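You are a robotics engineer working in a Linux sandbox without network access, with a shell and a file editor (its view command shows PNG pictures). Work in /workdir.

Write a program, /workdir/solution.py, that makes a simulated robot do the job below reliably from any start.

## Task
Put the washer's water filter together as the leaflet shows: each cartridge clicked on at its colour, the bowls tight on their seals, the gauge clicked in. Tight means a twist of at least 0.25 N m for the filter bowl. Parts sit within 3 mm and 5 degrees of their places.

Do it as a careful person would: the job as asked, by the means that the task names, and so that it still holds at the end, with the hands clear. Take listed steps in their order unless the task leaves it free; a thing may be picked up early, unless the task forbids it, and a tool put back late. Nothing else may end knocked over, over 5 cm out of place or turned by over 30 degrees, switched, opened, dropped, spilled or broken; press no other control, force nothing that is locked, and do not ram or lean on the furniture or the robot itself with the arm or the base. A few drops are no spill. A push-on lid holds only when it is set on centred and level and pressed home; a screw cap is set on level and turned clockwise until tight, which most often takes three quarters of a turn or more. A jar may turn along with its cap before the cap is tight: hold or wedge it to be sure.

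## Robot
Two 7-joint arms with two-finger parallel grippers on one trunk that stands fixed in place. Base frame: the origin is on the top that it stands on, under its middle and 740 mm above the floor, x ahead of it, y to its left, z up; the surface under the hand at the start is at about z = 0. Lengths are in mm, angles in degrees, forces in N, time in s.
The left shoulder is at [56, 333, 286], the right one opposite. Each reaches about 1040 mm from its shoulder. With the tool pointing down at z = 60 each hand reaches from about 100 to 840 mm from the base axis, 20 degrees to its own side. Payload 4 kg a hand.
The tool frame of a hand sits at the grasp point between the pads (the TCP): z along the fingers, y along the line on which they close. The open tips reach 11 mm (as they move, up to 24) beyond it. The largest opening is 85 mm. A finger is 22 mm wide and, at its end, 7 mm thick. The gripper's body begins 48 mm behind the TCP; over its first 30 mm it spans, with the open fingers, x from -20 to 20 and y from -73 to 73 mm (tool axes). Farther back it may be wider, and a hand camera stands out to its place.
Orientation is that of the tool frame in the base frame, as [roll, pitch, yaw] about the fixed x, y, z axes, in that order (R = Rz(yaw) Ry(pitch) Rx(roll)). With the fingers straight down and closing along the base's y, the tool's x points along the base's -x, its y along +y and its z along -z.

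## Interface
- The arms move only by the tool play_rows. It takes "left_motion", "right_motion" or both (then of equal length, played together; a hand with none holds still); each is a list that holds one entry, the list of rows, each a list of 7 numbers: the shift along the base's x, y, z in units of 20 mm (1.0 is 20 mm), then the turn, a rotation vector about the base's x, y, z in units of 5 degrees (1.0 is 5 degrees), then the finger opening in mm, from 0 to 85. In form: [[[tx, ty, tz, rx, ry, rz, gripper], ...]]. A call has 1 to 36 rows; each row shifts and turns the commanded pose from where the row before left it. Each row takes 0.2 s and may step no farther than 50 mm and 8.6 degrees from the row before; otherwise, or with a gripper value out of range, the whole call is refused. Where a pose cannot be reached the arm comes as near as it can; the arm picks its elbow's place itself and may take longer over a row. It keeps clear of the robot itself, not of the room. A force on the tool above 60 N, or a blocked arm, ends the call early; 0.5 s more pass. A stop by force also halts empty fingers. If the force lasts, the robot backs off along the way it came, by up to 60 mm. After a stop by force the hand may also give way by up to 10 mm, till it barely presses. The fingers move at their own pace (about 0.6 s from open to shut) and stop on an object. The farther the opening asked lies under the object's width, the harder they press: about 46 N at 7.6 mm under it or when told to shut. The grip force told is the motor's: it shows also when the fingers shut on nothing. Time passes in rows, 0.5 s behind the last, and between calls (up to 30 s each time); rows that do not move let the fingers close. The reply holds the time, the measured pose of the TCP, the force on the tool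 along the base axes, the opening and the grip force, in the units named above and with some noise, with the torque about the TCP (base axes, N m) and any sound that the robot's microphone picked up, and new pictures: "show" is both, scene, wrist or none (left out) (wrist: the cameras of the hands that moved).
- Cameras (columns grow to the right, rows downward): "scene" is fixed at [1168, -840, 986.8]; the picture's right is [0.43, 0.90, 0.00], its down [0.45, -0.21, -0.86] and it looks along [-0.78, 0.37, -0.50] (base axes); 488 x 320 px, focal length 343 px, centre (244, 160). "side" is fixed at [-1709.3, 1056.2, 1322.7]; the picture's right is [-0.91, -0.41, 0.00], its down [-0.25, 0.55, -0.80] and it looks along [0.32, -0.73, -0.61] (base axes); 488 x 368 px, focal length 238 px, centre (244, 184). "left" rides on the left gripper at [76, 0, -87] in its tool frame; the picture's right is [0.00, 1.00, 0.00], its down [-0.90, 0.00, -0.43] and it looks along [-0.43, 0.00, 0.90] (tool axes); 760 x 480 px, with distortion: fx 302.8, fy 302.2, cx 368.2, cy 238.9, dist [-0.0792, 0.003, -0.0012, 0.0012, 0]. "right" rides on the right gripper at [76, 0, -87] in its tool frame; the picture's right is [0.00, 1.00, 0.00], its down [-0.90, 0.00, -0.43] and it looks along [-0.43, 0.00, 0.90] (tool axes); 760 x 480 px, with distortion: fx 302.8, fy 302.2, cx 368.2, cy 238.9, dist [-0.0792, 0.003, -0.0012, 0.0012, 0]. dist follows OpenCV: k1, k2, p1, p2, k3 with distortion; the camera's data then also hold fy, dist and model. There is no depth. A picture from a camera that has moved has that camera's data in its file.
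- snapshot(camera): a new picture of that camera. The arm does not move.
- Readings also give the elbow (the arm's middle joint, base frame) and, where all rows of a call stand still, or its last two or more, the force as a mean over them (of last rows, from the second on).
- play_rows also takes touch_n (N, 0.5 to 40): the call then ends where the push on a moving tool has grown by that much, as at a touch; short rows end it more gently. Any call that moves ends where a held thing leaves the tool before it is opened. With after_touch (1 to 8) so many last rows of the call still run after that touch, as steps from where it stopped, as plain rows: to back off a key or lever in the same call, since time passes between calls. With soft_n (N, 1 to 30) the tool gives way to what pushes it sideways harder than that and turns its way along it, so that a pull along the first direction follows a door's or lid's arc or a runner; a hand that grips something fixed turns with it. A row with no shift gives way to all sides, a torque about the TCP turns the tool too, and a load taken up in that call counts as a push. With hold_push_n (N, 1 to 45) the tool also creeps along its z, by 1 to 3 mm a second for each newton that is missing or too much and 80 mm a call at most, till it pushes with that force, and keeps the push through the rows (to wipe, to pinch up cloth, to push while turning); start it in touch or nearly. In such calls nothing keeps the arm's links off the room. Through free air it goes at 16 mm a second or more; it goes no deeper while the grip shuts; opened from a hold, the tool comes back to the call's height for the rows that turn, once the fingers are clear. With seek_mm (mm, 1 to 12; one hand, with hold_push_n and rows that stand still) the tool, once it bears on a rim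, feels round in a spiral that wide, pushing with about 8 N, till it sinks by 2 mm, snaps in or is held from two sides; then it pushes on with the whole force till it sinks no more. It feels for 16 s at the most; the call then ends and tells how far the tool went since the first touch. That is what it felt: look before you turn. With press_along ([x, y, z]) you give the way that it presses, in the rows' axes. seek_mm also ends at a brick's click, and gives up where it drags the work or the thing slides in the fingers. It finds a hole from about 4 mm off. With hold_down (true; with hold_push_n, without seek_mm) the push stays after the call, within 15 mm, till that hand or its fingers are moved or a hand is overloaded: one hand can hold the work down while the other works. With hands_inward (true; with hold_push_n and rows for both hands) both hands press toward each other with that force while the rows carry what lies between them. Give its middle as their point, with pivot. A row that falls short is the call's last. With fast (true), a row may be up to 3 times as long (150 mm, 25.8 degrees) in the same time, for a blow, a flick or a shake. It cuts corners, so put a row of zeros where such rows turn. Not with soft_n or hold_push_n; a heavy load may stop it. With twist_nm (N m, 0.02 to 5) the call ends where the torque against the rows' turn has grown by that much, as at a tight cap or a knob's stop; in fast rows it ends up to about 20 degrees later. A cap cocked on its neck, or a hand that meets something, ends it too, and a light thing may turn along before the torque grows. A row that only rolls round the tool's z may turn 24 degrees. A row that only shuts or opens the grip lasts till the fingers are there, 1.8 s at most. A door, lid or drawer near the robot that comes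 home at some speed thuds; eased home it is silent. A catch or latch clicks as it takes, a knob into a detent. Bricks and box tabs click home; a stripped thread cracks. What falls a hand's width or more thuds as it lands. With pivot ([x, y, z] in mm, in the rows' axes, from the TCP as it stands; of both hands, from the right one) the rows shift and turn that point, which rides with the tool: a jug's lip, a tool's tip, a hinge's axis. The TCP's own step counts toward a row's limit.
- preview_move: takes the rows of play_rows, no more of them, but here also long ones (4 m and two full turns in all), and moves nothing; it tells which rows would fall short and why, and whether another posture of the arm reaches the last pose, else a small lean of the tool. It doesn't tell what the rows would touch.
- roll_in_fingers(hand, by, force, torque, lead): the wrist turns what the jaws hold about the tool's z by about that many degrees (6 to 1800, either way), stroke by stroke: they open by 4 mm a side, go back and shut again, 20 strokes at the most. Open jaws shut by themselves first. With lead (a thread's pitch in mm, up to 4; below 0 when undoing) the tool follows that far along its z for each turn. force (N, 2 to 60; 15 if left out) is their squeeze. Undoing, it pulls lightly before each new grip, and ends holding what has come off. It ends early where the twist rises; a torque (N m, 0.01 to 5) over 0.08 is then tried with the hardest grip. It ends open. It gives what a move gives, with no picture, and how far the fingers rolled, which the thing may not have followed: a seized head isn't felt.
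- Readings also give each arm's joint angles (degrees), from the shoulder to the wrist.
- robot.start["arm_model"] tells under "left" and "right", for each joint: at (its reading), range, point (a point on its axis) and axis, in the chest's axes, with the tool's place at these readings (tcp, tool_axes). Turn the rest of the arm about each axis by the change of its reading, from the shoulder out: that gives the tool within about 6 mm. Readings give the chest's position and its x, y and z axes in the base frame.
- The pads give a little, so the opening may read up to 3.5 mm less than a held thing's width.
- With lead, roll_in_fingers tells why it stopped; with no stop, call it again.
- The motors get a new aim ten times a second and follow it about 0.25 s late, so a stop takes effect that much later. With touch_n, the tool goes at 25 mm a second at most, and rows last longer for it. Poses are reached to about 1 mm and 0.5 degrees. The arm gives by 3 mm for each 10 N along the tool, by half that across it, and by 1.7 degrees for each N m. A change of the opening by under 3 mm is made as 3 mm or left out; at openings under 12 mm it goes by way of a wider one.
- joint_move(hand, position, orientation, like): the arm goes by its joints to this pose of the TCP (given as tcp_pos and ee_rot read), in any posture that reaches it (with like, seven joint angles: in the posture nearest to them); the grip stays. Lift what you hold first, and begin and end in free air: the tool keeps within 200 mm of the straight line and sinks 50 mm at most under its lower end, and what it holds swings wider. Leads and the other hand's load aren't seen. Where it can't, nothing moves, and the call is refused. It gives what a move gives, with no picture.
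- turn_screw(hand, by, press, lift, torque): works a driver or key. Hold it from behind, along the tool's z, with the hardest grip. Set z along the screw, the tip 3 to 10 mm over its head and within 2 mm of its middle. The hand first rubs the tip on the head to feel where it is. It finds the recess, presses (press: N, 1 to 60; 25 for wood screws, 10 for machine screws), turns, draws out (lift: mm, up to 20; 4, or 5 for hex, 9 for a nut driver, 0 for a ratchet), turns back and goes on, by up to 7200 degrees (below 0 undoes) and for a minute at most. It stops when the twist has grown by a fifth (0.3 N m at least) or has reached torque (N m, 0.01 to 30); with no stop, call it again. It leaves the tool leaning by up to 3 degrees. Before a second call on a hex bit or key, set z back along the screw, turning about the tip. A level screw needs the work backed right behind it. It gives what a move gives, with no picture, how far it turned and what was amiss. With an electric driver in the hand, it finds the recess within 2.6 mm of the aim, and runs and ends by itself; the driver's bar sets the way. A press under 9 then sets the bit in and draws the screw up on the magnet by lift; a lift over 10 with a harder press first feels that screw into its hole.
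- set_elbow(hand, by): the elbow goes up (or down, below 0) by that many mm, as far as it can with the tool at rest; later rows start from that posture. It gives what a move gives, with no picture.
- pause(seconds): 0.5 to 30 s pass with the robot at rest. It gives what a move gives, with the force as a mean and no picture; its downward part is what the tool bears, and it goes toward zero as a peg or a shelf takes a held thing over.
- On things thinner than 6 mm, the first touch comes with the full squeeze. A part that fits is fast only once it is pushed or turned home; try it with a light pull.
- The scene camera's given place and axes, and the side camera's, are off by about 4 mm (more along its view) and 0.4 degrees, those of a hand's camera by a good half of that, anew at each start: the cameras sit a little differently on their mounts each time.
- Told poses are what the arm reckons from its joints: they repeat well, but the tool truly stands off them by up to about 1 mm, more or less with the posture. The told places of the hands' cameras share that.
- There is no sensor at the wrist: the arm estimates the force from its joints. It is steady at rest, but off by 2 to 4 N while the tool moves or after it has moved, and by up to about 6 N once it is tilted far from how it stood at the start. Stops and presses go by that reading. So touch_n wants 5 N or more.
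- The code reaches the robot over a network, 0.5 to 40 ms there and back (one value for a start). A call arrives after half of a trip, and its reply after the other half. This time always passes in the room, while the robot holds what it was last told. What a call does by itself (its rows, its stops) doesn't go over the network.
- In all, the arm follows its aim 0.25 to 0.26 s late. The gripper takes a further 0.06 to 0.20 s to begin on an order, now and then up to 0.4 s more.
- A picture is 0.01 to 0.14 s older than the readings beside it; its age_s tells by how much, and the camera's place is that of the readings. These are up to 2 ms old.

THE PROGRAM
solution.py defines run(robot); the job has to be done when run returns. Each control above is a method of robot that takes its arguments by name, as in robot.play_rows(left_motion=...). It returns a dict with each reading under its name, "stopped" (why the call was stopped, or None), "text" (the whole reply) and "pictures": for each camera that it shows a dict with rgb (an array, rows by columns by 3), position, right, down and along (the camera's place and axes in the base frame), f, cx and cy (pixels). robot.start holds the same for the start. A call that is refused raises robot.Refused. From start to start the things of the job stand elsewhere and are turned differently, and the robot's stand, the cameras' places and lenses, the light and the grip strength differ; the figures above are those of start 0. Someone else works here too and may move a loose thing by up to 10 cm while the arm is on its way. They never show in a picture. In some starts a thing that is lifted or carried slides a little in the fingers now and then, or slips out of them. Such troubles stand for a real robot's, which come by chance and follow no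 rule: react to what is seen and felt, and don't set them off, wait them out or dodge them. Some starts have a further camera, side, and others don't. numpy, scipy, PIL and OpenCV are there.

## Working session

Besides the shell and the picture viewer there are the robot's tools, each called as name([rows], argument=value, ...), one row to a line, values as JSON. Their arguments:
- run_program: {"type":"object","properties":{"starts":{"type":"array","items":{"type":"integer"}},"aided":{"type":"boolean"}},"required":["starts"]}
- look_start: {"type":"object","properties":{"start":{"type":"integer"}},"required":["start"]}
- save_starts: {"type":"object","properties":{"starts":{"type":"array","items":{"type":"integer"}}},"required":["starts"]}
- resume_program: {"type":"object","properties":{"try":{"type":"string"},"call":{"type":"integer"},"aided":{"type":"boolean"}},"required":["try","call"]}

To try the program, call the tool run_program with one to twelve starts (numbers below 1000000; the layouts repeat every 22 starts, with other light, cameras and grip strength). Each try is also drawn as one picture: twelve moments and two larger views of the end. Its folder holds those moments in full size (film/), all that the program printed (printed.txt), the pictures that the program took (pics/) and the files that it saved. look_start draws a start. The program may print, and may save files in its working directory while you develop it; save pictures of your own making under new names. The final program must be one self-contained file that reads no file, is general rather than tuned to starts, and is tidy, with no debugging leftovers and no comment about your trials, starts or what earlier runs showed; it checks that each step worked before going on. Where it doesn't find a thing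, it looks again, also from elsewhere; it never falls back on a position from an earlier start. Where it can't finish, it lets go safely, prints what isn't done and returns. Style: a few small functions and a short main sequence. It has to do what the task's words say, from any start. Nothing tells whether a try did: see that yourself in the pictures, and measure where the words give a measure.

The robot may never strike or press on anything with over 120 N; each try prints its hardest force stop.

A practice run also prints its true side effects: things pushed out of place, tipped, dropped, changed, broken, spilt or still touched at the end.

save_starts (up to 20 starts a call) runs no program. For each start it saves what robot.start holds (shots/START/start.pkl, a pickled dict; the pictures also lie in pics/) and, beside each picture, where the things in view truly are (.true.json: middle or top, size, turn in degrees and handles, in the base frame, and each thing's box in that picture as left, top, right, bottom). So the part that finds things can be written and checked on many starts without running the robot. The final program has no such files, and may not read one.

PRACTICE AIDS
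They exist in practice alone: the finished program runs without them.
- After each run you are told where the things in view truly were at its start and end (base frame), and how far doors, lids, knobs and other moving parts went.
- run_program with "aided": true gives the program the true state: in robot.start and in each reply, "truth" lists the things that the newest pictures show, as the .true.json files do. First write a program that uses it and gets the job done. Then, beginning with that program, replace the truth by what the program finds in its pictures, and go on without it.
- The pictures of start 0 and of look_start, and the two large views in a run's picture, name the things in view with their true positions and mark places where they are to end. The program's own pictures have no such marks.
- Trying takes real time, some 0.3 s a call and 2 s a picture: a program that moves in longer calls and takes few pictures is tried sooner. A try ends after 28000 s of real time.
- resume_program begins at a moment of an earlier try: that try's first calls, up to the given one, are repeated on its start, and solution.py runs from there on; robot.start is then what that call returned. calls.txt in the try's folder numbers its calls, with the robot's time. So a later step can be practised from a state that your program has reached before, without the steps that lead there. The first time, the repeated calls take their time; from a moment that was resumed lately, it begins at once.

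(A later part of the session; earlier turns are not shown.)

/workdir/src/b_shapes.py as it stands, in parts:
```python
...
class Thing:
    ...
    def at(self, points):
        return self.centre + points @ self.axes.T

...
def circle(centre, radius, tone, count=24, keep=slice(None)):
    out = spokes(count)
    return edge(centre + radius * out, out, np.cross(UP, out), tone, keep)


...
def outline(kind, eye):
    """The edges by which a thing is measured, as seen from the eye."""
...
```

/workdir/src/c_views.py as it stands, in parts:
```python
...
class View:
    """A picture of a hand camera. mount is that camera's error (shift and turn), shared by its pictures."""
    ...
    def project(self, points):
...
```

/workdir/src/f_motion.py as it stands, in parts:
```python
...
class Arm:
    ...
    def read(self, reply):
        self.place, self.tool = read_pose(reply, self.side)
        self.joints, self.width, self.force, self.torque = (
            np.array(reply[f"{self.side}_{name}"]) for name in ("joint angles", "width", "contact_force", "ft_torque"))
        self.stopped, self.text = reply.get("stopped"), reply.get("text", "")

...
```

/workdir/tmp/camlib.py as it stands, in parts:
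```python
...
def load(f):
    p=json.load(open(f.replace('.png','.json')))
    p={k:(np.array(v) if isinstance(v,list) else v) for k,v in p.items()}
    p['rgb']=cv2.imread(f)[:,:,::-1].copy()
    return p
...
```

```bash
cd /workdir && cat > tmp/ph.sh <<'E'
#!/bin/sh
# phases of a run
for r in "$@"; do echo "#### $r"; grep -hE '^(== (pick|put|look|survey|press|screw)|Setback|Not done|The filter|END|Traceback|[A-Za-z]*Error)|REFUSED|heard' runs/$r/printed.txt | cut -c1-150; done
E
chmod +x tmp/ph.sh; tmp/ph.sh $(ls runs | tail -3)
```

```text
#### 018_start25
== survey 41s [np.float64(-632.0), np.float64(564.0)] 
== pick_up t101 ring right cost5 open16 tilt0 place[280.2 167.   40.2]
== pick_up t168 ring right cost3 open16 tilt0 place[279.9 243.   40.2]
== pick_up t199 ring right cost4 open16 tilt0 place[263.  308.5  40.3]
== pick_up t234 sediment right cost4 open46 tilt0 place[351.8 267.7  68.2]
== press_home t284 sediment
  #144 rows[0.0, 0.0, 0.0]r0o0 hold45 r t293 p[192.4, 24.9, 138.0] F[-3.2, -8.4, 45.0] Tz0.16 w0.0/33.5   heard: snap
== pick_up t296 resin right cost9 open46 tilt28 place[364.9 160.7  28.3]
  #167 rows[0.0, 0.0, 0.0]r0o0 hold25 seek5 r t342 p[352.7, -4.8, 103.9] F[3.2, -1.3, 1.3] Tz-0.16 w31.6/43.9   it sank and bears again, or is held fr
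== press_home t345 resin
== pick_up t358 carbon left cost20 open46 tilt10 place[366.8 338.3  36.8]
  #199 jm left REFUSED it found no way there; nothing moved
== press_home t415 carbon
  #224 rows[0.0, 0.0, 0.0]r0o0 hold45 r t433 p[274.6, 3.9, 138.1] F[-6.5, -11.8, 46.4] Tz0.15 w0.0/33.6   heard: snap
== pick_up t435 bowl right cost4 open68 tilt15 place[ 367.4 -271.3   74.1]
== screw_tight t487 bowl
== pick_up t580 bowl left cost7 open68 tilt15 place[ 254.4 -343.3   74.2]
== screw_tight t645 bowl
== pick_up t747 bowl left cost9 open68 tilt18 place[ 331.7 -397.6   40.6]
Setback: the bowl is not where it was
== survey 21s [np.float64(-632.0), np.float64(564.0)] 
== pick_up t850 bowl right cost11 open68 tilt31 place[ 310.1 -376.8   46. ]
== screw_tight t920 bowl
== pick_up t1047 gauge left cost8 open52 tilt15 place[ 198.1 -307.8   43.4]
== press_home t1129 gauge
  #577 rows[0.0, 0.0, 0.0]r0o0 hold45 l t1138 p[216.0, -63.4, 69.9] F[-4.7, 14.5, 44.2] Tz-0.04 w0.0/33.7   heard: snap
Setback: the gauge did not click home
== survey 16s [np.float64(-632.0), np.float64(564.0)] 
== pick_up t1227 gauge left cost9 open52 tilt15 place[214.3 -68.1  56.7]
Setback: the head is not where it was
== put_down t1271
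Setback: the gauge slipped out of the fingers
== survey 17s [np.float64(-632.0), np.float64(564.0)] 
Setback: the gauge was not found
== survey 16s [np.float64(-632.0), np.float64(564.0)] 
Setback: the gauge was not found
== survey 15s [np.float64(-632.0), np.float64(564.0)] 
Setback: the gauge was not found
== survey 16s [np.float64(-632.0), np.float64(564.0)] 
Setback: the gauge was not found
== survey 17s [np.float64(-632.0), np.float64(564.0)] 
Setback: the gauge was not found
  #877 jm left REFUSED it found no way there; nothing moved
== survey 19s [np.float64(-632.0), np.float64(564.0)] 
Setback: the gauge was not found
  #915 jm left REFUSED it found no way there; nothing moved
  #937 jm left REFUSED it found no way there; nothing moved
== survey 15s [np.float64(-632.0), np.float64(564.0)] 
Setback: the gauge was not found
  #965 jm left REFUSED it found no way there; nothing moved
== survey 19s [np.float64(-632.0), np.float64(564.0)] 
Setback: the gauge was not found
Not done: gauge
END t 2299.8
#### 018_start3
== survey 37s [np.float64(-636.0), np.float64(560.0)] 
== pick_up t107 ring right cost5 open16 tilt0 place[280.3 165.6  40.9]
== pick_up t168 ring right cost3 open16 tilt0 place[280.1 241.2  40.7]
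== pick_up t198 ring right cost4 open16 tilt0 place[263.2 306.2  40.4]
== pick_up t231 sediment right cost4 open46 tilt0 place[351.6 266.   68.1]
  #126 rows[0.0, 0.0, 0.0]r0o0 hold25 seek5 r t268 p[193.3, 22.2, 97.2] F[-1.4, -2.0, 1.1] Tz0.15 w32.5/42.7   it sank and bears again, or is held fro
== press_home t271 sediment
== pick_up t283 resin right cost9 open46 tilt28 place[364.8 159.7  29.1]
  #159 rows[0.0, 0.0, 0.0]r0o0 hold25 seek5 r t330 p[353.2, -4.4, 102.1] F[0.3, 2.8, 0.5] Tz-0.01 w31.5/42.4   it sank and bears again, or is held fro
== press_home t332 resin
== pick_up t345 carbon left cost21 open46 tilt10 place[366.3 336.1  36.9]
== press_home t410 carbon
  #233 rows[0.0, 0.0, 0.0]r0o0 hold45 r t458 p[276.7, 2.5, 138.3] F[-8.8, -10.3, 45.4] Tz0.11 w0.0/32.4   heard: snap
== pick_up t460 bowl right cost4 open68 tilt15 place[ 368.4 -273.    75.1]
== screw_tight t509 bowl
== pick_up t631 bowl left cost8 open68 tilt15 place[ 255.  -345.6   75.3]
== screw_tight t703 bowl
== pick_up t827 bowl left cost6 open68 tilt31 place[ 331.4 -395.4   46. ]
== screw_tight t879 bowl
== pick_up t1014 gauge left cost4 open52 tilt15 place[ 199.2 -310.7   43.5]
== press_home t1053 gauge
  #572 rows[0.0, 0.0, 0.0]r0o0 hold45 l t1063 p[216.8, -59.1, 70.2] F[-4.5, 11.5, 44.5] Tz0.04 w0.0/33.0   heard: snap
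Setback: the gauge did not click home
== survey 18s [np.float64(-636.0), np.float64(560.0)] 
== pick_up t1150 gauge left cost11 open52 tilt15 place[214.6 -63.7  56.5]
Setback: the head is not where it was
== put_down t1198
  #641 jm l t1204 p[5.8, -112.7, 442.6] F[1.5, -0.9, 3.3] Tz-0.18 w0.0/34.2 q[-148, -61, 75, 70, 13, 91, 18] dq36  the held thing left the tool; the c
Setback: the gauge slipped out of the fingers
  #645 jm left REFUSED it found no way there; nothing moved
== survey 17s [np.float64(-636.0), np.float64(560.0)] 
== pick_up t1330 gauge right cost12 open52 tilt40 place[ 120.2 -193.1   28. ]
Setback: something is in the way to the gauge
== survey 15s [np.float64(-636.0), np.float64(560.0)] 
== pick_up t1474 gauge left cost26 open45 tilt30 place[  91.5 -180.3   29.5]
Setback: stopped in row 1 (left hand): the force on the tool passed its limit at 70 N (the readings are from after the stop); the commanded pose is no
== survey 16s [np.float64(-636.0), np.float64(560.0)] 
== pick_up t1605 gauge left cost33 open45 tilt21 place[  91.  -196.    39.1]
Setback: stopped in row 3 (left hand): the force on the tool passed its limit at 60 N (the readings are from after the stop); the commanded pose is no
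== survey 18s [np.float64(-636.0), np.float64(560.0)] 
== pick_up t1783 gauge right cost31 open45 tilt46 place[  38.4 -194.7   39.1]
Setback: the gauge is not where it was
== survey 16s [np.float64(-636.0), np.float64(560.0)] 
== pick_up t1934 gauge left cost14 open52 tilt34 place[  77.3 -187.3   34.8]
  #921 jm left REFUSED it found no way there; nothing moved
  #922 jm left REFUSED it found no way there; nothing moved
  #926 jm left REFUSED it found no way there; nothing moved
Setback: refused: it found no way there; nothing moved
== survey 18s [np.float64(-636.0), np.float64(560.0)] 
== pick_up t2095 gauge left cost26 open45 tilt22 place[  85.2 -192.2   37. ]
Setback: stopped in row 3 (left hand): the force on the tool passed its limit at 90 N (the readings are from after the stop); the commanded pose is no
  #989 jm left REFUSED it found no way there; nothing moved
  #990 jm left REFUSED it found no way there; nothing moved
  #994 jm left REFUSED it found no way there; nothing moved
Setback: the arm took another posture
== survey 19s [np.float64(-636.0), np.float64(560.0)] 
== pick_up t2296 gauge left cost15 open52 tilt31 place[  76.  -181.2   33.7]
  #1050 jm left REFUSED it found no way there; nothing moved
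  #1051 jm left REFUSED it found no way there; nothing moved
Setback: stopped (left hand): the arm was blocked (hand on something outside); the commanded pose is now the measured one
  #1059 jm left REFUSED it found no way there; nothing moved
== survey 18s [np.float64(-636.0), np.float64(560.0)] 
== pick_up t2434 gauge left cost10 open52 tilt15 place[  87.7 -191.    37.1]
  #1101 jm left REFUSED it found no way there; nothing moved
  #1102 jm left REFUSED it found no way there; nothing moved
  #1104 jm left REFUSED it found no way there; nothing moved
Setback: refused: it found no way there; nothing moved
Not done: gauge
END t 2495.0
#### 018_start9
== survey 39s [np.float64(-732.0), np.float64(464.0)] 
== pick_up t123 ring right cost5 open16 tilt0 place[264.7 139.4  41.2]
== pick_up t184 ring right cost3 open16 tilt0 place[240.3  99.6  41.1]
== pick_up t209 ring right cost4 open16 tilt0 place[262.1 205.2  41.1]
== look_at_ends t241 resin
== pick_up t249 resin right cost6 open46 tilt35 place[339.6  43.7  35.1]
== press_home t306 resin
  #142 rows[0.0, 0.0, 0.0]r0o0 hold45 r t317 p[301.9, -125.3, 137.8] F[-5.1, -7.5, 44.8] Tz-0.11 w0.0/33.5   heard: snap
== pick_up t319 carbon left cost14 open46 tilt45 place[393.9 268.5  26.1]
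== press_home t374 carbon
  #183 rows[0.0, 0.0, 0.0]r0o0 hold45 l t387 p[221.3, -102.0, 138.5] F[-2.5, 12.1, 45.1] Tz0.11 w0.0/33.4   heard: snap
== pick_up t389 sediment left cost7 open46 tilt17 place[404.5 112.   27.2]
== press_home t440 sediment
  #216 jm left REFUSED it found no way there; nothing moved
  #228 rows[0.0, 0.0, 0.0]r0o0 hold45 l t460 p[137.8, -78.6, 138.0] F[-4.8, 10.4, 45.1] Tz0.18 w0.0/34.0   heard: snap
== pick_up t462 bowl right cost9 open68 tilt37 place[ 234.5 -499.    35.7]
== screw_tight t531 bowl
== pick_up t668 bowl left cost12 open68 tilt45 place[ 359.8 -494.6   36.2]
== screw_tight t720 bowl
== pick_up t860 bowl right cost9 open68 tilt39 place[ 320.1 -374.5   31.3]
  #456 jm left REFUSED it found no way there; nothing moved
== screw_tight t927 bowl
== pick_up t1082 gauge left cost4 open52 tilt15 place[ 217.9 -353.6   42.1]
== press_home t1134 gauge
  #605 rows[0.0, 0.0, 0.0]r0o0 hold45 l t1144 p[154.3, -158.2, 70.1] F[-2.4, 15.3, 44.0] Tz0.18 w0.0/33.7   heard: snap
Setback: the gauge did not click home
== survey 18s [np.float64(-732.0), np.float64(464.0)] 
== pick_up t1253 gauge left cost15 open52 tilt0 place[ 153.8 -158.8   57.4]
Setback: the gauge slipped out of the fingers
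  #721 jm left REFUSED it found no way there; nothing moved
== survey 16s [np.float64(-732.0), np.float64(464.0)] 
Setback: the gauge was not found
== survey 16s [np.float64(-732.0), np.float64(464.0)] 
Setback: the gauge was not found
== survey 17s [np.float64(-732.0), np.float64(464.0)] 
Setback: the gauge was not found
== survey 18s [np.float64(-732.0), np.float64(464.0)] 
Setback: the gauge was not found
== survey 16s [np.float64(-732.0), np.float64(464.0)] 
Setback: the gauge was not found
== survey 15s [np.float64(-732.0), np.float64(464.0)] 
Setback: the gauge was not found
  #962 jm left REFUSED it found no way there; nothing moved
== survey 16s [np.float64(-732.0), np.float64(464.0)] 
Setback: the gauge was not found
== survey 20s [np.float64(-732.0), np.float64(464.0)] 
Setback: the gauge was not found
== survey 20s [np.float64(-732.0), np.float64(464.0)] 
Setback: the gauge was not found
== survey 20s [np.float64(-732.0), np.float64(464.0)] 
Setback: the gauge was not found
Not done: gauge
END t 2630.9
```

```bash
cd /workdir
sed -n '/^== pick_up t1014/,/^== clear_hands t106/p' runs/018_start3/printed.txt | cut -c1-330;  sed -n '/^== pick_up t1150/,/^== clear_hands t120/p' runs/018_start3/printed.txt | cut -c1-200
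```

```text
== pick_up t1014 gauge left cost4 open52 tilt15 place[ 199.2 -310.7   43.5]
  #541 rows[0.0, 0.0, 0.0]r0o52 l t1016 p[355.8, -12.7, 263.7] F[0.9, 0.0, -2.4] Tz-0.19 w52.4/0.1  
  #542 jm l t1018 p[199.1, -311.2, 153.1] F[0.5, 0.1, 1.1] Tz-0.12 w52.4/0.1 q[82, 51, 25, 61, -35, 69, -100] dq1 
  #543 snap left
   > pick_up gauge m0.87 at[ 196.2 -314.    16.6] tilt0.1 err[ 0.2 -1.  -0.4] truetilt0 moved [ 0.4  0.2 -0.1]
  #544 rows[0.6, 0.7, -49.6]r0o52 l t1019 p[199.7, -310.2, 104.0] F[-0.4, 0.0, 1.3] Tz0.04 w52.4/0.1  
  #545 snap left
   > pick_up gauge m0.80 at[ 196.  -313.1   16.6] tilt0.3 err[ 0.  -0.1 -0.4] truetilt0 moved [-0.1  0.9 -0. ]
  #546 rows[-0.0, 0.6, -10.6]r0o52 l t1020 p[199.1, -309.8, 93.2] F[0.0, -0.3, 1.2] Tz-0.05 w52.4/0.1  
  #547 rows[0.6, 0.2, -49.8]r0o52 touc7 l t1022 p[200.6, -309.6, 42.8] F[-0.7, -0.7, 0.2] Tz-0.01 w52.4/0.1  
  #548 rows[0.0, 0.0, 0.0]r0o0 l t1024 p[201.1, -309.4, 43.5] F[-1.1, -0.2, 0.3] Tz0.04 w37.2/43.0  
  #549 rows[0.0, 0.0, 109.6]r0o0 l t1025 p[201.0, -309.4, 153.0] F[-0.4, -1.0, -1.5] Tz-0.07 w37.2/42.9  
  #550 snap left
   > held gauge m0.80 at[ 195.9 -313.1  126.1] tilt0.3 err[-1.1 -0.1  0.1] truetilt0 in tool [ 1.1 -1.  27.6] [-0.26, 0.0, -0.97]
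== set_on t1025 gauge
  #551 jm l t1032 p[404.6, -58.0, 332.9] F[-0.3, -0.7, -3.6] Tz-0.02 w37.2/42.9 q[64, 20, 12, 80, 8, 68, 16] dq1 
  #552 jm l t1034 p[214.2, -64.7, 167.6] F[-0.6, 0.5, -2.6] Tz-0.25 w37.2/42.7 q[73, 33, -1, 90, 9, 70, 27] dq0 
  #553 snap left
   > held gauge m0.80 at[216.8 -59.1 140.7] tilt0.2 err[ 0.8  0.9 -0.3] truetilt0 in tool [ 1.1 -1.  27.6] [-0.26, 0.0, -0.97]
   > measure_head head m0.94 at[267.2 -23.2  30. ] tilt0.0 err[-0.8  0.8 -0. ] truetilt0 moved [-0.2  0.7 -0. ]
  #554 rows[-0.6, 0.3, 0.0]r0o0 l t1035 p[212.9, -64.7, 167.6] F[-0.8, 0.1, -3.6] Tz-0.06 w37.2/42.7  
  #555 rows[0.7, 0.3, 0.0]r0o0 l t1036 p[213.1, -63.6, 167.3] F[-0.5, 0.2, -2.4] Tz-0.06 w37.2/42.7  
  #556 rows[0.5, -0.8, 0.3]r0o0 l t1037 p[214.0, -65.3, 167.3] F[0.2, 0.8, -2.4] Tz0.02 w37.2/42.3  
  #557 rows[-0.4, 0.9, -80.9]r0o0 touc7 l t1040 p[214.3, -62.9, 85.7] F[0.4, 0.0, -2.3] Tz-0.06 w37.2/42.1  
  #558 snap left
   > held gauge m0.92 at[214.  -62.6  61.8] tilt1.2 err[-2.  -4.6  3.8] truetilt0 in tool [ 6.   0.2 23.1] [-0.24, 0.01, -0.97]
   > measure_head head m0.92 at[267.1 -22.6  30. ] tilt0.0 err[-0.9  1.4 -0. ] truetilt0 moved [ 0.1  0.6 -0. ]
  #559 rows[1.9, 5.2, 0.0]r1o0 l t1041 p[216.1, -58.7, 86.2] F[-0.2, -1.3, -2.4] Tz-0.04 w37.2/42.7  
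  #560 rows[0.1, 1.0, -0.5]r0o0 l t1042 p[215.7, -57.4, 85.4] F[-1.0, -0.6, -2.1] Tz-0.05 w37.2/42.9  
  #561 rows[0.5, -0.3, -17.1]r0o0 touc7 l t1043 p[216.2, -57.2, 68.0] F[0.2, -0.8, -2.5] Tz-0.08 w37.2/42.8  
  #562 rows[0.0, 0.0, 0.0]r0o0 hold20 seek5 l t1050 p[215.2, -63.5, 58.0] F[0.0, -0.8, 0.4] Tz-0.15 w37.2/42.2   it sank and bears again, or is held from two sides; the com the left tool went since the first touch: [-1.0, -5.5, -9.8]
  #563 rows[0.0, 0.0, 0.0]r0o47 l t1051 p[215.4, -63.5, 58.0] F[0.0, -1.9, -1.4] Tz0.01 w47.1/0.1  
  #564 rows[0.0, 0.0, 109.6]r0o47 l t1053 p[215.9, -63.6, 167.4] F[1.2, -0.4, -1.6] Tz-0.14 w47.1/0.1  
== press_home t1053 gauge
== feel_top t1053 gauge
  #565 rows[0.0, 0.0, 0.0]r0o0 l t1054 p[215.3, -63.6, 167.1] F[0.6, -0.5, -1.3] Tz-0.14 w0.0/34.9  
  #566 jm l t1056 p[216.2, -57.8, 177.3] F[-0.1, -0.3, -1.6] Tz-0.05 w0.0/34.3 q[65, 23, -4, 103, 2, 54, 35] dq3 
  #567 snap left
   > measure_head head m0.86 at[267.2 -23.4  30. ] tilt0.0 err[-0.8  0.6 -0. ] truetilt0 moved [ 0.  -0.8 -0. ]
  #568 rows[-0.3, -0.9, -70.2]r0o0 l t1057 p[214.9, -58.5, 106.7] F[0.0, 0.9, -0.3] Tz-0.01 w0.0/34.4  
  #569 rows[1.0, -0.2, 0.4]r0o0 l t1057 p[216.3, -58.9, 107.1] F[0.3, 0.0, -0.1] Tz-0.16 w0.0/34.1  
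  #570 rows[-0.4, 0.2, -46.0]r0o0 touc7 l t1060 p[216.7, -58.9, 71.2] F[-1.1, -0.3, 1.8] Tz0.06 w0.0/33.1   the force on the tool changed by as much as was asked; the 
  #571 rows[-0.8, 0.2, -10.1]r0o0 touc7 l t1061 p[216.8, -59.0, 71.2] F[0.0, 0.0, 1.0] Tz-0.02 w0.0/32.9   the force on the tool changed by as much as was asked; the 
  #572 rows[0.0, 0.0, 0.0]r0o0 hold45 l t1063 p[216.8, -59.1, 70.2] F[-4.5, 11.5, 44.5] Tz0.04 w0.0/33.0   heard: snap
  #573 rows[0.0, 0.0, -4.0]r0o0 l t1065 p[216.8, -59.2, 70.1] F[-5.2, 13.9, 53.1] Tz0.05 w0.0/32.7  
  #574 rows[0.0, 0.0, 107.2]r0o0 l t1067 p[216.5, -59.0, 153.1] F[-0.1, -0.3, -1.1] Tz-0.13 w0.0/34.3  
  #575 rows[0.3, -0.2, 24.2]r0o0 l t1067 p[217.1, -59.3, 177.0] F[-0.1, -0.6, -1.2] Tz-0.1 w0.0/34.3  
Setback: the gauge did not click home
== clear_hands t1067
== pick_up t1150 gauge left cost11 open52 tilt15 place[214.6 -63.7  56.5]
  #621 jm r t1169 p[400.2, -470.2, 270.1] F[-1.6, 0.0, -0.4] Tz-0.06 w85.1/0.1 q[-67, 19, -58, 100, 17, 70, 4] dq2 
  #622 rows[0.0, 0.0, 0.0]r0o52 l t1170 p[-39.5, 560.2, 380.1] F[1.6, -1.2, -2.3] Tz-0.03 w52.1/0.0  
  #623 jm l t1175 p[-146.8, 448.2, 473.8] F[0.7, -0.7, -0.8] Tz0.01 w52.1/0.1 q[-118, -32, 22, 101, 4, 82, 32] dq1 
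  #624 jm l t1177 p[-191.6, 261.2, 504.1] F[3.2, -0.4, 0.5] Tz0.36 w52.1/0.0 q[-121, -57, 39, 100, 11, 77, 35] dq2 
  #625 jm l t1180 p[-69.9, 128.1, 744.5] F[0.8, -1.8, 1.9] Tz-0.45 w52.1/0.1 q[-142, -58, 11, 76, 32, 81, -5] dq1 
  #626 jm l t1182 p[98.9, -80.2, 721.8] F[-1.7, -1.5, 2.8] Tz-0.08 w52.1/0.0 q[-150, -63, 13, 64, 60, 92, -16] dq0 
  #627 jm l t1184 p[362.7, -159.5, 619.5] F[-2.8, -2.2, 2.0] Tz0.13 w52.1/0.0 q[-159, -67, 15, 53, 86, 102, -26] dq1 
  #628 jm l t1187 p[221.9, -208.2, 401.5] F[-0.8, -1.5, 1.7] Tz-0.13 w52.1/0.1 q[-153, -62, 59, 73, 69, 97, -19] dq0 
  #629 jm l t1190 p[214.7, -62.9, 166.6] F[1.0, -1.2, -2.0] Tz0.21 w52.1/0.0 q[-147, -56, 103, 92, 52, 92, -12] dq0 
  #630 snap left
   > pick_up gauge m0.85 at[216.4 -58.   29.6] tilt0.2 err[-0.6  1.  -0.4] truetilt0 moved [ 0.5  0.9 -0. ]
  #631 rows[0.4, 0.2, -50.2]r0o52 l t1191 p[215.0, -63.6, 116.3] F[1.3, 0.6, -1.0] Tz0.19 w52.1/0.0  
  #632 snap left
   > pick_up gauge m0.81 at[216.2 -57.7  29.4] tilt0.6 err[-0.8  1.3 -0.6] truetilt0 moved [-0.1  0.3 -0.1]
  #633 rows[0.0, 1.4, -10.0]r0o52 l t1191 p[215.0, -61.9, 106.2] F[-0.3, 0.3, -1.8] Tz-0.07 w52.1/0.0  
  #634 rows[0.0, -0.3, -49.9]r0o52 touc7 l t1194 p[214.4, -62.4, 56.3] F[0.0, -0.1, -1.3] Tz0.08 w52.1/0.1  
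  #635 rows[0.0, 0.0, 0.0]r0o0 l t1195 p[215.7, -62.5, 56.6] F[1.9, -1.3, -1.3] Tz-0.03 w37.2/42.9  
  #636 rows[0.0, 0.0, 110.0]r0o0 l t1197 p[215.1, -61.3, 166.1] F[1.2, 1.1, -16.6] Tz-0.05 w37.6/43.3  
  #637 snap left
   > held gauge m0.81 at[215.5 -56.6 138.9] tilt0.9 err[ 1.5  9.4 -3.1] truetilt67 in tool [ 2.1  0.8 27.5] [-0.26, -0.0, -0.97]
== set_on t1197 gauge
  #638 jm l t1198 p[215.4, -63.9, 168.1] F[0.7, 2.4, -16.8] Tz0.15 w37.6/43.2 q[-147, -55, 103, 93, 52, 92, -12] dq1 
  #639 snap left
   > held gauge m0.81 at[215.8 -59.  141. ] tilt0.5 err[ 1.8  9.  -2. ] truetilt67 in tool [ 2.1  0.8 27.5] [-0.26, -0.0, -0.97]
   > measure_head head m0.15 at[267.5 -23.5  30. ] tilt0.0 err[ 15.5  33.5 -66. ] truetilt67 moved [ 0.9 -0.2 -0. ]
Setback: the head is not where it was
== clear_hands t1198
== put_down t1198
  #640 jm l t1203 p[11.3, -113.6, 408.5] F[-0.1, -3.6, -13.8] Tz-0.06 w37.2/42.5 q[-148, -60, 78, 73, 15, 91, 16] dq1 
  #641 jm l t1204 p[5.8, -112.7, 442.6] F[1.5, -0.9, 3.3] Tz-0.18 w0.0/34.2 q[-148, -61, 75, 70, 13, 91, 18] dq36  the held thing left the tool; the commanded pose is now the heard: thud, thud
Setback: the gauge slipped out of the fingers
== clear_hands t1204
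```

```bash
cd /workdir && grep -B3 -E 'passed its limit|was blocked' runs/018_start3/printed.txt | grep -v Setback | cut -c1-220; for r in 018_start3 018_start9 018_start25; do grep -E 'twist|> held|pick_up .* m' runs/$r/printed.txt | grep -v ring | awk '/twist/{printf "%s ",$3; next} /held/{print "";print substr($0,1,140)}' | head -40; done
```

```text
  #762 snap left
   > pick_up gauge m0.74 at[ 102.2 -190.    16.5] tilt84.7 err[179.2  20.  -10.5] truetilt1 moved [-2.2 -1.4  0. ]
  #763 rows[-6.5, -0.5, -52.4]r5o45 l t1519 p[87.7, -183.6, 106.7] F[9.4, 4.5, 35.6] Tz-0.24 w51.7/19.6  
  #764 rows[0.8, 0.6, -17.3]r1o45 l t1520 p[87.8, -183.6, 106.5] F[1.2, 3.7, 2.0] Tz-0.15 w51.7/16.0   the force on the tool passed its limit at 70 N (the reading stops so far: 1, the hardest at 70 N
--
  #812 jm l t1642 p[90.4, -196.5, 152.6] F[-0.8, 1.6, 6.2] Tz0.04 w45.6/0.4 q[-115, -62, 108, 77, 68, 99, 166] dq0  stops so far: 1, the hardest at 70 N
  #813 snap left
   > pick_up gauge m0.51 at[ 100.3 -188.6   23.3] tilt71.2 err[184.3  15.4  -3.7] truetilt1 moved [-0.4 -0.4  0. ]
  #814 rows[1.6, -1.3, -53.5]r9o45 l t1643 p[88.1, -198.9, 133.6] F[-0.8, 0.5, 2.1] Tz-0.17 w47.7/0.2   the force on the tool passed its limit at 60 N (the reading stops so far: 2, the hardest at 70 N
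--
  #981 jm l t2142 p[75.9, -193.5, 158.9] F[-15.2, 2.9, 16.8] Tz-0.11 w46.7/7.3 q[-114, -62, 107, 78, 68, 99, 168] dq1  stops so far: 2, the hardest at 70 N
  #982 snap left
   > pick_up gauge m0.47 at[  93.6 -182.4   21.4] tilt72.6 err[180.6  21.6  -5.6] truetilt1 moved [-1.9  2.3 -0. ]
  #983 rows[6.3, 5.4, -62.0]r9o45 l t2143 p[70.8, -189.4, 152.7] F[0.0, 0.2, -3.3] Tz-0.16 w54.0/1.6   the force on the tool passed its limit at 90 N (the reading stops so far: 3, the hardest at 90 N
--
  #1052 jm l t2334 p[-150.1, 194.2, 730.5] F[2.7, -0.9, 0.4] Tz0.16 w52.1/0.0 q[-146, -48, 50, 80, -29, 77, 87] dq1  stops so far: 3, the hardest at 90 N
  #1053 jm l t2335 p[-86.2, 116.7, 766.4] F[2.5, -2.3, 0.8] Tz-0.28 w52.1/0.1 q[-154, -56, 47, 81, -26, 68, 87] dq1  stops so far: 3, the hardest at 90 N
  #1054 jm l t2336 p[9.8, 55.2, 797.5] F[1.0, -1.7, 2.2] Tz-0.31 w52.1/0.0 q[-162, -65, 43, 82, -23, 58, 85] dq1  stops so far: 3, the hardest at 90 N
  #1055 jm l t2341 p[130.6, 193.0, 924.0] F[-0.8, -2.1, -6.8] Tz0.32 w52.1/1.0 q[-119, -63, 37, 79, -77, 77, 114] dq59  the arm was blocked (hand on something outside); the comman stops so far: 4, the hardest at 90 N

   > held sediment m0.91 at[350.8 265.5 154. ] tilt1.5 err[-0.2 -1.5 -1. ] truetilt0 in tool [-0.3 -0.2 22.8] [-0.0, 0.01, -1.0]

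   > held sediment m0.91 at[192.5  21.3 189.3] tilt0.2 err[-0.5 -0.7 -0.7] truetilt1 in tool [-0.3 -0.2 22.8] [-0.0, 0.01, -1.0]

   > held sediment m0.91 at[193.8  22.1 117.9] tilt0.3 err[-0.2 -0.9 -1.1] truetilt1 in tool [-0.3 -0.2 22.8] [-0.0, 0.01, -1.0]

   > held resin m1.00 at[371.7 136.3 123.1] tilt82.7 err[-0.3  1.3 -0.9] truetilt82 in tool [14.6  0.5 23.3] [-0.82, -0.01, -0.58]

   > held resin m1.00 at[359.3 -14.5 188.8] tilt0.3 err[ 1.3 -0.5  1.8] truetilt1 in tool [14.6  0.5 23.3] [-0.82, -0.01, -0.58]

   > held resin m1.00 at[358.9 -14.5 118.3] tilt0.3 err[0.9 0.5 1.3] truetilt0 in tool [14.6  0.5 23.3] [-0.82, -0.01, -0.58]

   > held carbon m1.00 at[374.2 328.6 133.5] tilt90.0 err[-0.8 -0.4 -1.5] truetilt90 in tool [ 7.8  0.3 15.6] [-0.98, 0.0, -0.18]

   > held carbon m1.00 at[275.5   2.5 189.3] tilt0.3 err[-0.5 -1.5  1.3] truetilt0 in tool [ 7.8  0.3 15.6] [-0.98, 0.0, -0.18]

   > held carbon m1.00 at[275.8   2.6 118. ] tilt0.4 err[-0.2 -1.4  1. ] truetilt0 in tool [ 7.8  0.3 15.6] [-0.98, 0.0, -0.18]

   > held bowl m0.78 at[ 372.4 -271.7  165.1] tilt6.3 err[3.4 1.3 1.1] truetilt0 in tool [ 7.6  0.  19.8] [-0.18, 0.0, -0.98]

   > held bowl m0.78 at[193.   21.4 202.3] tilt0.2 err[4.  1.4 2.3] truetilt6 in tool [ 7.6  0.  19.8] [-0.18, 0.0, -0.98]

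   > held bowl m0.78 at[194.   22.3 115.5] tilt0.2 err[4.  1.3 1.5] truetilt6 in tool [ 7.6  0.  19.8] [-0.18, 0.0, -0.98]
0.04 0.04 0.03 0.03 0.35 0.54 
   > held bowl m0.90 at[ 254.1 -342.6  154.7] tilt2.0 err[ 1.1  1.4 -0.3] truetilt1 in tool [ 7.5  0.7 24.3] [-0.27, 0.01, -0.96]

   > held bowl m0.90 at[275.8   2.5 203.1] tilt0.1 err[ 0.8 -1.5  0.1] truetilt3 in tool [ 7.5  0.7 24.3] [-0.27, 0.01, -0.96]

   > held bowl m0.90 at[274.9   3.8 115.7] tilt0.4 err[ 0.9 -1.2 -0.3] truetilt3 in tool [ 7.5  0.7 24.3] [-0.27, 0.01, -0.96]
0.02 0.00 0.00 -0.04 0.03 0.21 0.49 
   > held bowl m0.90 at[ 345.2 -409.2  140.8] tilt95.1 err[-0.8 -0.2 -1.2] truetilt90 in tool [10.1 -0.7 18.8] [-0.99, 0.0, -0.11]

   > held bowl m0.90 at[355.9 -13.6 203. ] tilt0.1 err[-1.1 -1.6  1. ] truetilt5 in tool [10.1 -0.7 18.8] [-0.99, 0.0, -0.11]

   > held bowl m0.90 at[356.  -13.3 116.3] tilt0.1 err[-1.  -1.3  1.3] truetilt5 in tool [10.1 -0.7 18.8] [-0.99, 0.0, -0.11]
0.14 0.08 0.00 0.01 0.21 0.12 0.62 
   > held gauge m0.80 at[ 195.9 -313.1  126.1] tilt0.3 err[-1.1 -0.1  0.1] truetilt0 in tool [ 1.1 -1.  27.6] [-0.26, 0.0, -0.97]

   > held gauge m0.80 at[216.8 -59.1 140.7] tilt0.2 err[ 0.8  0.9 -0.3] truetilt0 in tool [ 1.1 -1.  27.6] [-0.26, 0.0, -0.97]

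   > held resin m1.00 at[311.4  48.7 134.6] tilt90.0 err[ 0.4 -0.3 -0.4] truetilt90 in tool [17.9 -0.6 26.1] [-0.82, 0.0, -0.57]

   > held resin m1.00 at[ 300.8 -126.4  189.2] tilt0.3 err[0.8 0.6 0.2] truetilt0 in tool [17.9 -0.6 26.1] [-0.82, 0.0, -0.57]

   > held resin m1.00 at[ 301.7 -127.3  118.6] tilt0.5 err[ 0.7  0.7 -0.4] truetilt0 in tool [17.9 -0.6 26.1] [-0.82, 0.0, -0.57]

   > held carbon m0.84 at[393.2 235.4 126.6] tilt89.9 err[-0.8 -0.6 -0.4] truetilt90 in tool [15.7  0.1 28.9] [-0.71, -0.01, -0.7]

   > held carbon m0.84 at[ 219.1 -100.8  188.6] tilt0.2 err[ 0.1 -0.8  0.6] truetilt0 in tool [15.7  0.1 28.9] [-0.71, -0.01, -0.7]

   > held carbon m1.00 at[222.3 -99.7 116.8] tilt0.7 err[ 2.3  1.3 -1.2] truetilt0 in tool [14.8  0.8 32.2] [-0.72, -0.01, -0.7]

   > held sediment m0.95 at[395.  113.2 133.6] tilt97.5 err[ 0.  -0.8  0.6] truetilt97 in tool [ 7.3 -0.2  7.8] [-0.98, 0.01, -0.18]

   > held sediment m0.96 at[139.3 -77.9 190.1] tilt3.3 err[-0.7 -0.9  0.1] truetilt0 in tool [6.  1.3 8.6] [-0.99, 0.0, -0.12]

   > held sediment m0.96 at[138.4 -76.4 118.3] tilt0.1 err[-0.6 -1.4  0.3] truetilt4 in tool [6.  1.3 8.6] [-0.99, 0.0, -0.12]

   > held bowl m0.73 at[ 214.5 -510.3  138.3] tilt80.1 err[1.5 3.7 0.3] truetilt83 in tool [15.8  2.  18.3] [-0.71, -0.01, -0.71]

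   > held bowl m0.85 at[138.7 -77.2 197.5] tilt2.5 err[ 0.7 -2.2 -1.5] truetilt3 in tool [19.2  2.5 21.1] [-0.68, 0.01, -0.73]

   > held bowl m0.85 at[139.6 -76.5 116.1] tilt0.2 err[ 0.6 -2.5 -0.9] truetilt5 in tool [19.2  2.5 21.1] [-0.68, 0.01, -0.73]
0.03 0.03 0.03 0.36 0.31 0.46 
   > held bowl m0.74 at[ 378.4 -511.6  145.1] tilt89.8 err[ 0.4 -0.6  1.1] truetilt89 in tool [16.2 -0.  16. ] [-0.71, 0.0, -0.71]

   > held bowl m0.74 at[ 218.6 -100.4  203. ] tilt0.1 err[0.6 0.6 0. ] truetilt0 in tool [16.2 -0.  16. ] [-0.71, 0.0, -0.71]

   > held bowl m0.74 at[ 218.7 -101.3  116.7] tilt0.2 err[ 0.7  0.7 -0.3] truetilt0 in tool [16.2 -0.  16. ] [-0.71, 0.0, -0.71]
0.04 0.03 0.05 0.04 0.04 0.22 0.36 0.10 0.89 
   > held bowl m0.68 at[ 306.7 -355.2  132.1] tilt93.8 err[ 0.7 -1.2 -1.9] truetilt90 in tool [13.   0.  20.9] [-0.82, 0.0, -0.58]

   > held bowl m0.68 at[ 299.3 -127.   203.1] tilt0.1 err[-0.7  2.   1.1] truetilt4 in tool [13.   0.  20.9] [-0.82, 0.0, -0.58]

   > held bowl m0.68 at[ 299.5 -126.7  116.7] tilt0.1 err[-0.5  2.3  0.7] truetilt4 in tool [13.   0.  20.9] [-0.82, 0.0, -0.58]
0.04 0.03 0.01 0.28 -0.02 0.21 0.04 0.43 
   > held gauge m0.94 at[ 220.4 -353.8  130.9] tilt3.7 err[3.4 4.2 4.9] truetilt0 in tool [ 5.7  1.  20.3] [-0.32, 0.01, -0.95]

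   > held gauge m0.94 at[ 155.2 -158.6  140.6] tilt0.1 err[-0.8 -6.6  3.6] truetilt4 in tool [ 5.7  1.  20.3] [-0.32, 0.01, -0.95]

   > held sediment m0.95 at[351.1 266.8 156.9] tilt0.7 err[-0.9 -0.2 -1.1] truetilt0 in tool [-0.4  0.3 21.5] [0.0, -0.0, -1.0]

   > held sediment m0.95 at[192.8  22.8 189.5] tilt0.1 err[-0.2 -0.2 -0.5] truetilt1 in tool [-0.4  0.3 21.5] [0.0, -0.0, -1.0]

   > held sediment m0.95 at[191.7  23.5 117.9] tilt0.0 err[-0.3 -0.5 -1.1] truetilt1 in tool [-0.4  0.3 21.5] [0.0, -0.0, -1.0]

   > held resin m0.96 at[373.4 137.5 122.2] tilt83.7 err[-2.6  0.5 -2.8] truetilt83 in tool [15.9  1.9 26.1] [-0.83, -0.0, -0.56]

   > held resin m0.96 at[357.4 -14.2 189.7] tilt0.2 err[ 2.4 -1.2  1.7] truetilt1 in tool [15.9  1.9 26.1] [-0.83, -0.0, -0.56]

   > held resin m0.96 at[359.1 -15.3 116.7] tilt0.3 err[ 2.1 -1.3  0.7] truetilt1 in tool [15.9  1.9 26.1] [-0.83, -0.0, -0.56]

   > held carbon m1.00 at[372.6 330.6 132.1] tilt90.1 err[-2.4  0.6 -0.9] truetilt90 in tool [ 6.3  0.8 15.6] [-0.98, 0.0, -0.17]

   > held carbon m1.00 at[275.    4.7 188.9] tilt0.2 err[-0.  -1.3  1.9] truetilt0 in tool [ 6.3  0.8 15.6] [-0.98, 0.0, -0.17]

   > held carbon m1.00 at[274.9   4.8 118.4] tilt0.2 err[ 0.9 -1.2  1.4] truetilt0 in tool [ 6.3  0.8 15.6] [-0.98, 0.0, -0.17]

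   > held bowl m0.81 at[ 367.7 -272.8  162.2] tilt2.2 err[-1.3  0.2 -1.8] truetilt0 in tool [ 5.7  0.2 21.1] [-0.26, -0.0, -0.97]

   > held bowl m0.81 at[191.5  23.  202.4] tilt0.1 err[-1.5 -1.  -1.6] truetilt2 in tool [ 5.7  0.2 21.1] [-0.26, -0.0, -0.97]

   > held bowl m0.81 at[191.7  22.9 115.7] tilt0.2 err[-1.3 -0.1 -1.3] truetilt2 in tool [ 5.7  0.2 21.1] [-0.26, -0.0, -0.97]
0.04 0.01 -0.03 0.50 
   > held bowl m0.72 at[ 254.8 -343.8  163.1] tilt1.7 err[-0.2  0.2 -0.9] truetilt0 in tool [-5.   0.8 20.8] [0.26, 0.0, -0.96]

   > held bowl m0.72 at[271.2   3.  202.5] tilt0.1 err[ 0.2  1.  -1.5] truetilt1 in tool [-5.   0.8 20.8] [0.26, 0.0, -0.96]

   > held bowl m0.72 at[273.1   2.  116.8] tilt0.4 err[ 0.1  1.  -1.2] truetilt1 in tool [-5.   0.8 20.8] [0.26, 0.0, -0.96]
0.03 0.04 0.05 0.04 0.49 
   > held bowl m0.82 at[ 332.8 -363.8  144.4] tilt94.0 err[-1.2  1.2 -1.6] truetilt90 in tool [23.6 -0.1 19. ] [-0.99, -0.0, -0.11]

   > held bowl m0.82 at[356.8 -14.4 202.2] tilt0.2 err[-1.2  2.6  2.2] truetilt5 in tool [23.6 -0.1 19. ] [-0.99, -0.0, -0.11]

   > held bowl m0.82 at[356.3 -13.1 116.2] tilt0.1 err[-0.7  2.9  2.2] truetilt5 in tool [23.6 -0.1 19. ] [-0.99, -0.0, -0.11]
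-0.01 0.04 0.06 0.29 0.15 0.35 0.44 
   > held gauge m0.86 at[ 201.2 -308.   130.9] tilt4.5 err[5.2 4.  4.9] truetilt0 in tool [ 5.2  0.2 21.1] [-0.33, -0.0, -0.94]

   > held gauge m0.86 at[216.7 -63.8 140.5] tilt0.2 err[-1.3 -5.8  4.5] truetilt4 in tool [ 5.2  0.2 21.1] [-0.33, -0.0, -0.94]
```

```bash
cd /workdir
cat > tmp/rec.py <<'E'
import sys,glob,pickle,numpy as np,cv2
sys.path.insert(0,'/workdir')
import types
S=types.ModuleType('S'); sys.modules['S']=S
exec(compile(''.join(open(f).read() for f in sorted(glob.glob('/workdir/src/*.py'))),'S','exec'),S.__dict__)
np.set_printoptions(precision=1,suppress=True,linewidth=200)
def view(p,mount=None):
    lens=dict(p['lens'],rgb=cv2.imdecode(p['png'],1))
    v=S.View(lens,p['mount'] if mount is None else mount,[]); v.clear=np.float32(cv2.imdecode(p['clear'],0)); return v
def held(pattern):
    for f in sorted(glob.glob(f'/workdir/runs/{pattern}/rec_*_held.pkl')+glob.glob(f'/workdir/runs/{pattern}/*/rec_*_held.pkl')):
        r=pickle.load(open(f,'rb')); r['file']=f; r['held']=S.Thing(**r['held'])
        h=r['held']; r['part']=S.replace(h,centre=r['place']+r['tool']@h.centre,axes=r['tool']@h.axes); yield r
def overlay(v,things,sc=3,pad=25,colours=((0,255,0),(255,0,255),(255,255,0))):
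    px=[v.project(t.at(S.outline(t.kind,(v.eye-t.centre)@t.axes)[:,:3])) for t in things]
    lo=np.maximum(np.int32(px[0].min(0))-pad,0); hi=np.int32(px[0].max(0))+pad
    im=cv2.resize(np.ascontiguousarray(v.lens['rgb'][lo[1]:hi[1],lo[0]:hi[0]]),None,fx=sc,fy=sc,interpolation=cv2.INTER_CUBIC)
    for p,c in zip(px,colours):
        for q in p: cv2.circle(im,tuple(np.int32((q-lo+0.5)*sc).tolist()),1,c,-1)
    return im[::-1,::-1,::-1]
def sheet(ims,out='/workdir/tmp/o.png',W=1600):
    h=max(i.shape[0] for i in ims); w=max(i.shape[1] for i in ims); cols=max(1,W//w)
    ims=[cv2.copyMakeBorder(np.ascontiguousarray(i),0,h-i.shape[0],0,w-i.shape[1],0) for i in ims]
    while len(ims)%cols and len(ims)>cols: ims.append(np.zeros_like(ims[0]))
    cv2.imwrite(out,np.vstack([np.hstack(ims[i:i+cols]) for i in range(0,len(ims),cols)]))
E
ls runs/018_start3 | head -20; python3 - <<'E'
import sys; sys.path.insert(0,'/workdir/tmp')
from rec import *
ims=[]
for run in ('018_start3','018_start9','018_start25'):
    rs=[r for r in held(run) if r['held'].kind=='gauge'][:3]
    h=rs[0]['held']
    for r in rs[::2]:
        p=S.replace(h,centre=r['place']+r['tool']@h.centre,axes=r['tool']@h.axes)
        print(run,r['n'],r['view']['mount'],p.centre,[t['centre'] for t in r['truth'] if 'gauge' in t['name']],[t['size'] for t in r['truth'] if 'gauge' in t['name']])
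        ims.append(overlay(view(r['view']),[p],3.5))
sheet(ims)
E
```

```text
calls.txt
film
film.png
pics
printed.txt
rec_0049_held.pkl
rec_0051_held.pkl
rec_0054_held.pkl
rec_0070_held.pkl
rec_0072_held.pkl
rec_0077_held.pkl
rec_0093_held.pkl
rec_0096_held.pkl
rec_0101_held.pkl
rec_0117_held.pkl
rec_0120_held.pkl
rec_0123_held.pkl
rec_0150_held.pkl
rec_0152_held.pkl
rec_0155_held.pkl
018_start3 550 [-2.6  0.3  7.5 -0.2  0.1  0.1] [ 195.9 -313.1  126.1] [[197.0, -313.0, 126.0]] [[38.0, 38.0, 33.0]]
018_start3 558 [-2.6  0.3  7.5 -0.2  0.1  0.1] [216.7 -57.2  58.8] [[216.0, -58.0, 58.0]] [[38.0, 38.0, 33.0]]
018_start9 583 [-0.6  3.8  3.2 -0.4  0.2  0. ] [ 216.8 -358.   125.3] [[217.0, -358.0, 126.0]] [[38.0, 38.0, 33.0]]
018_start9 593 [-0.6  3.8  3.2 -0.4  0.2  0. ] [ 155.9 -154.8   54.9] [[156.0, -154.0, 56.0]] [[38.0, 38.0, 33.0]]
018_start25 556 [ 2.3  1.  -0.2 -0.2  0.1  0.1] [ 197.5 -311.1  125.4] [[196.0, -312.0, 126.0]] [[38.0, 38.0, 33.0]]
018_start25 565 [ 2.3  1.  -0.2 -0.2  0.1  0.1] [218.  -57.3  53.2] [[218.0, -57.0, 54.0]] [[38.0, 38.0, 33.0]]
```

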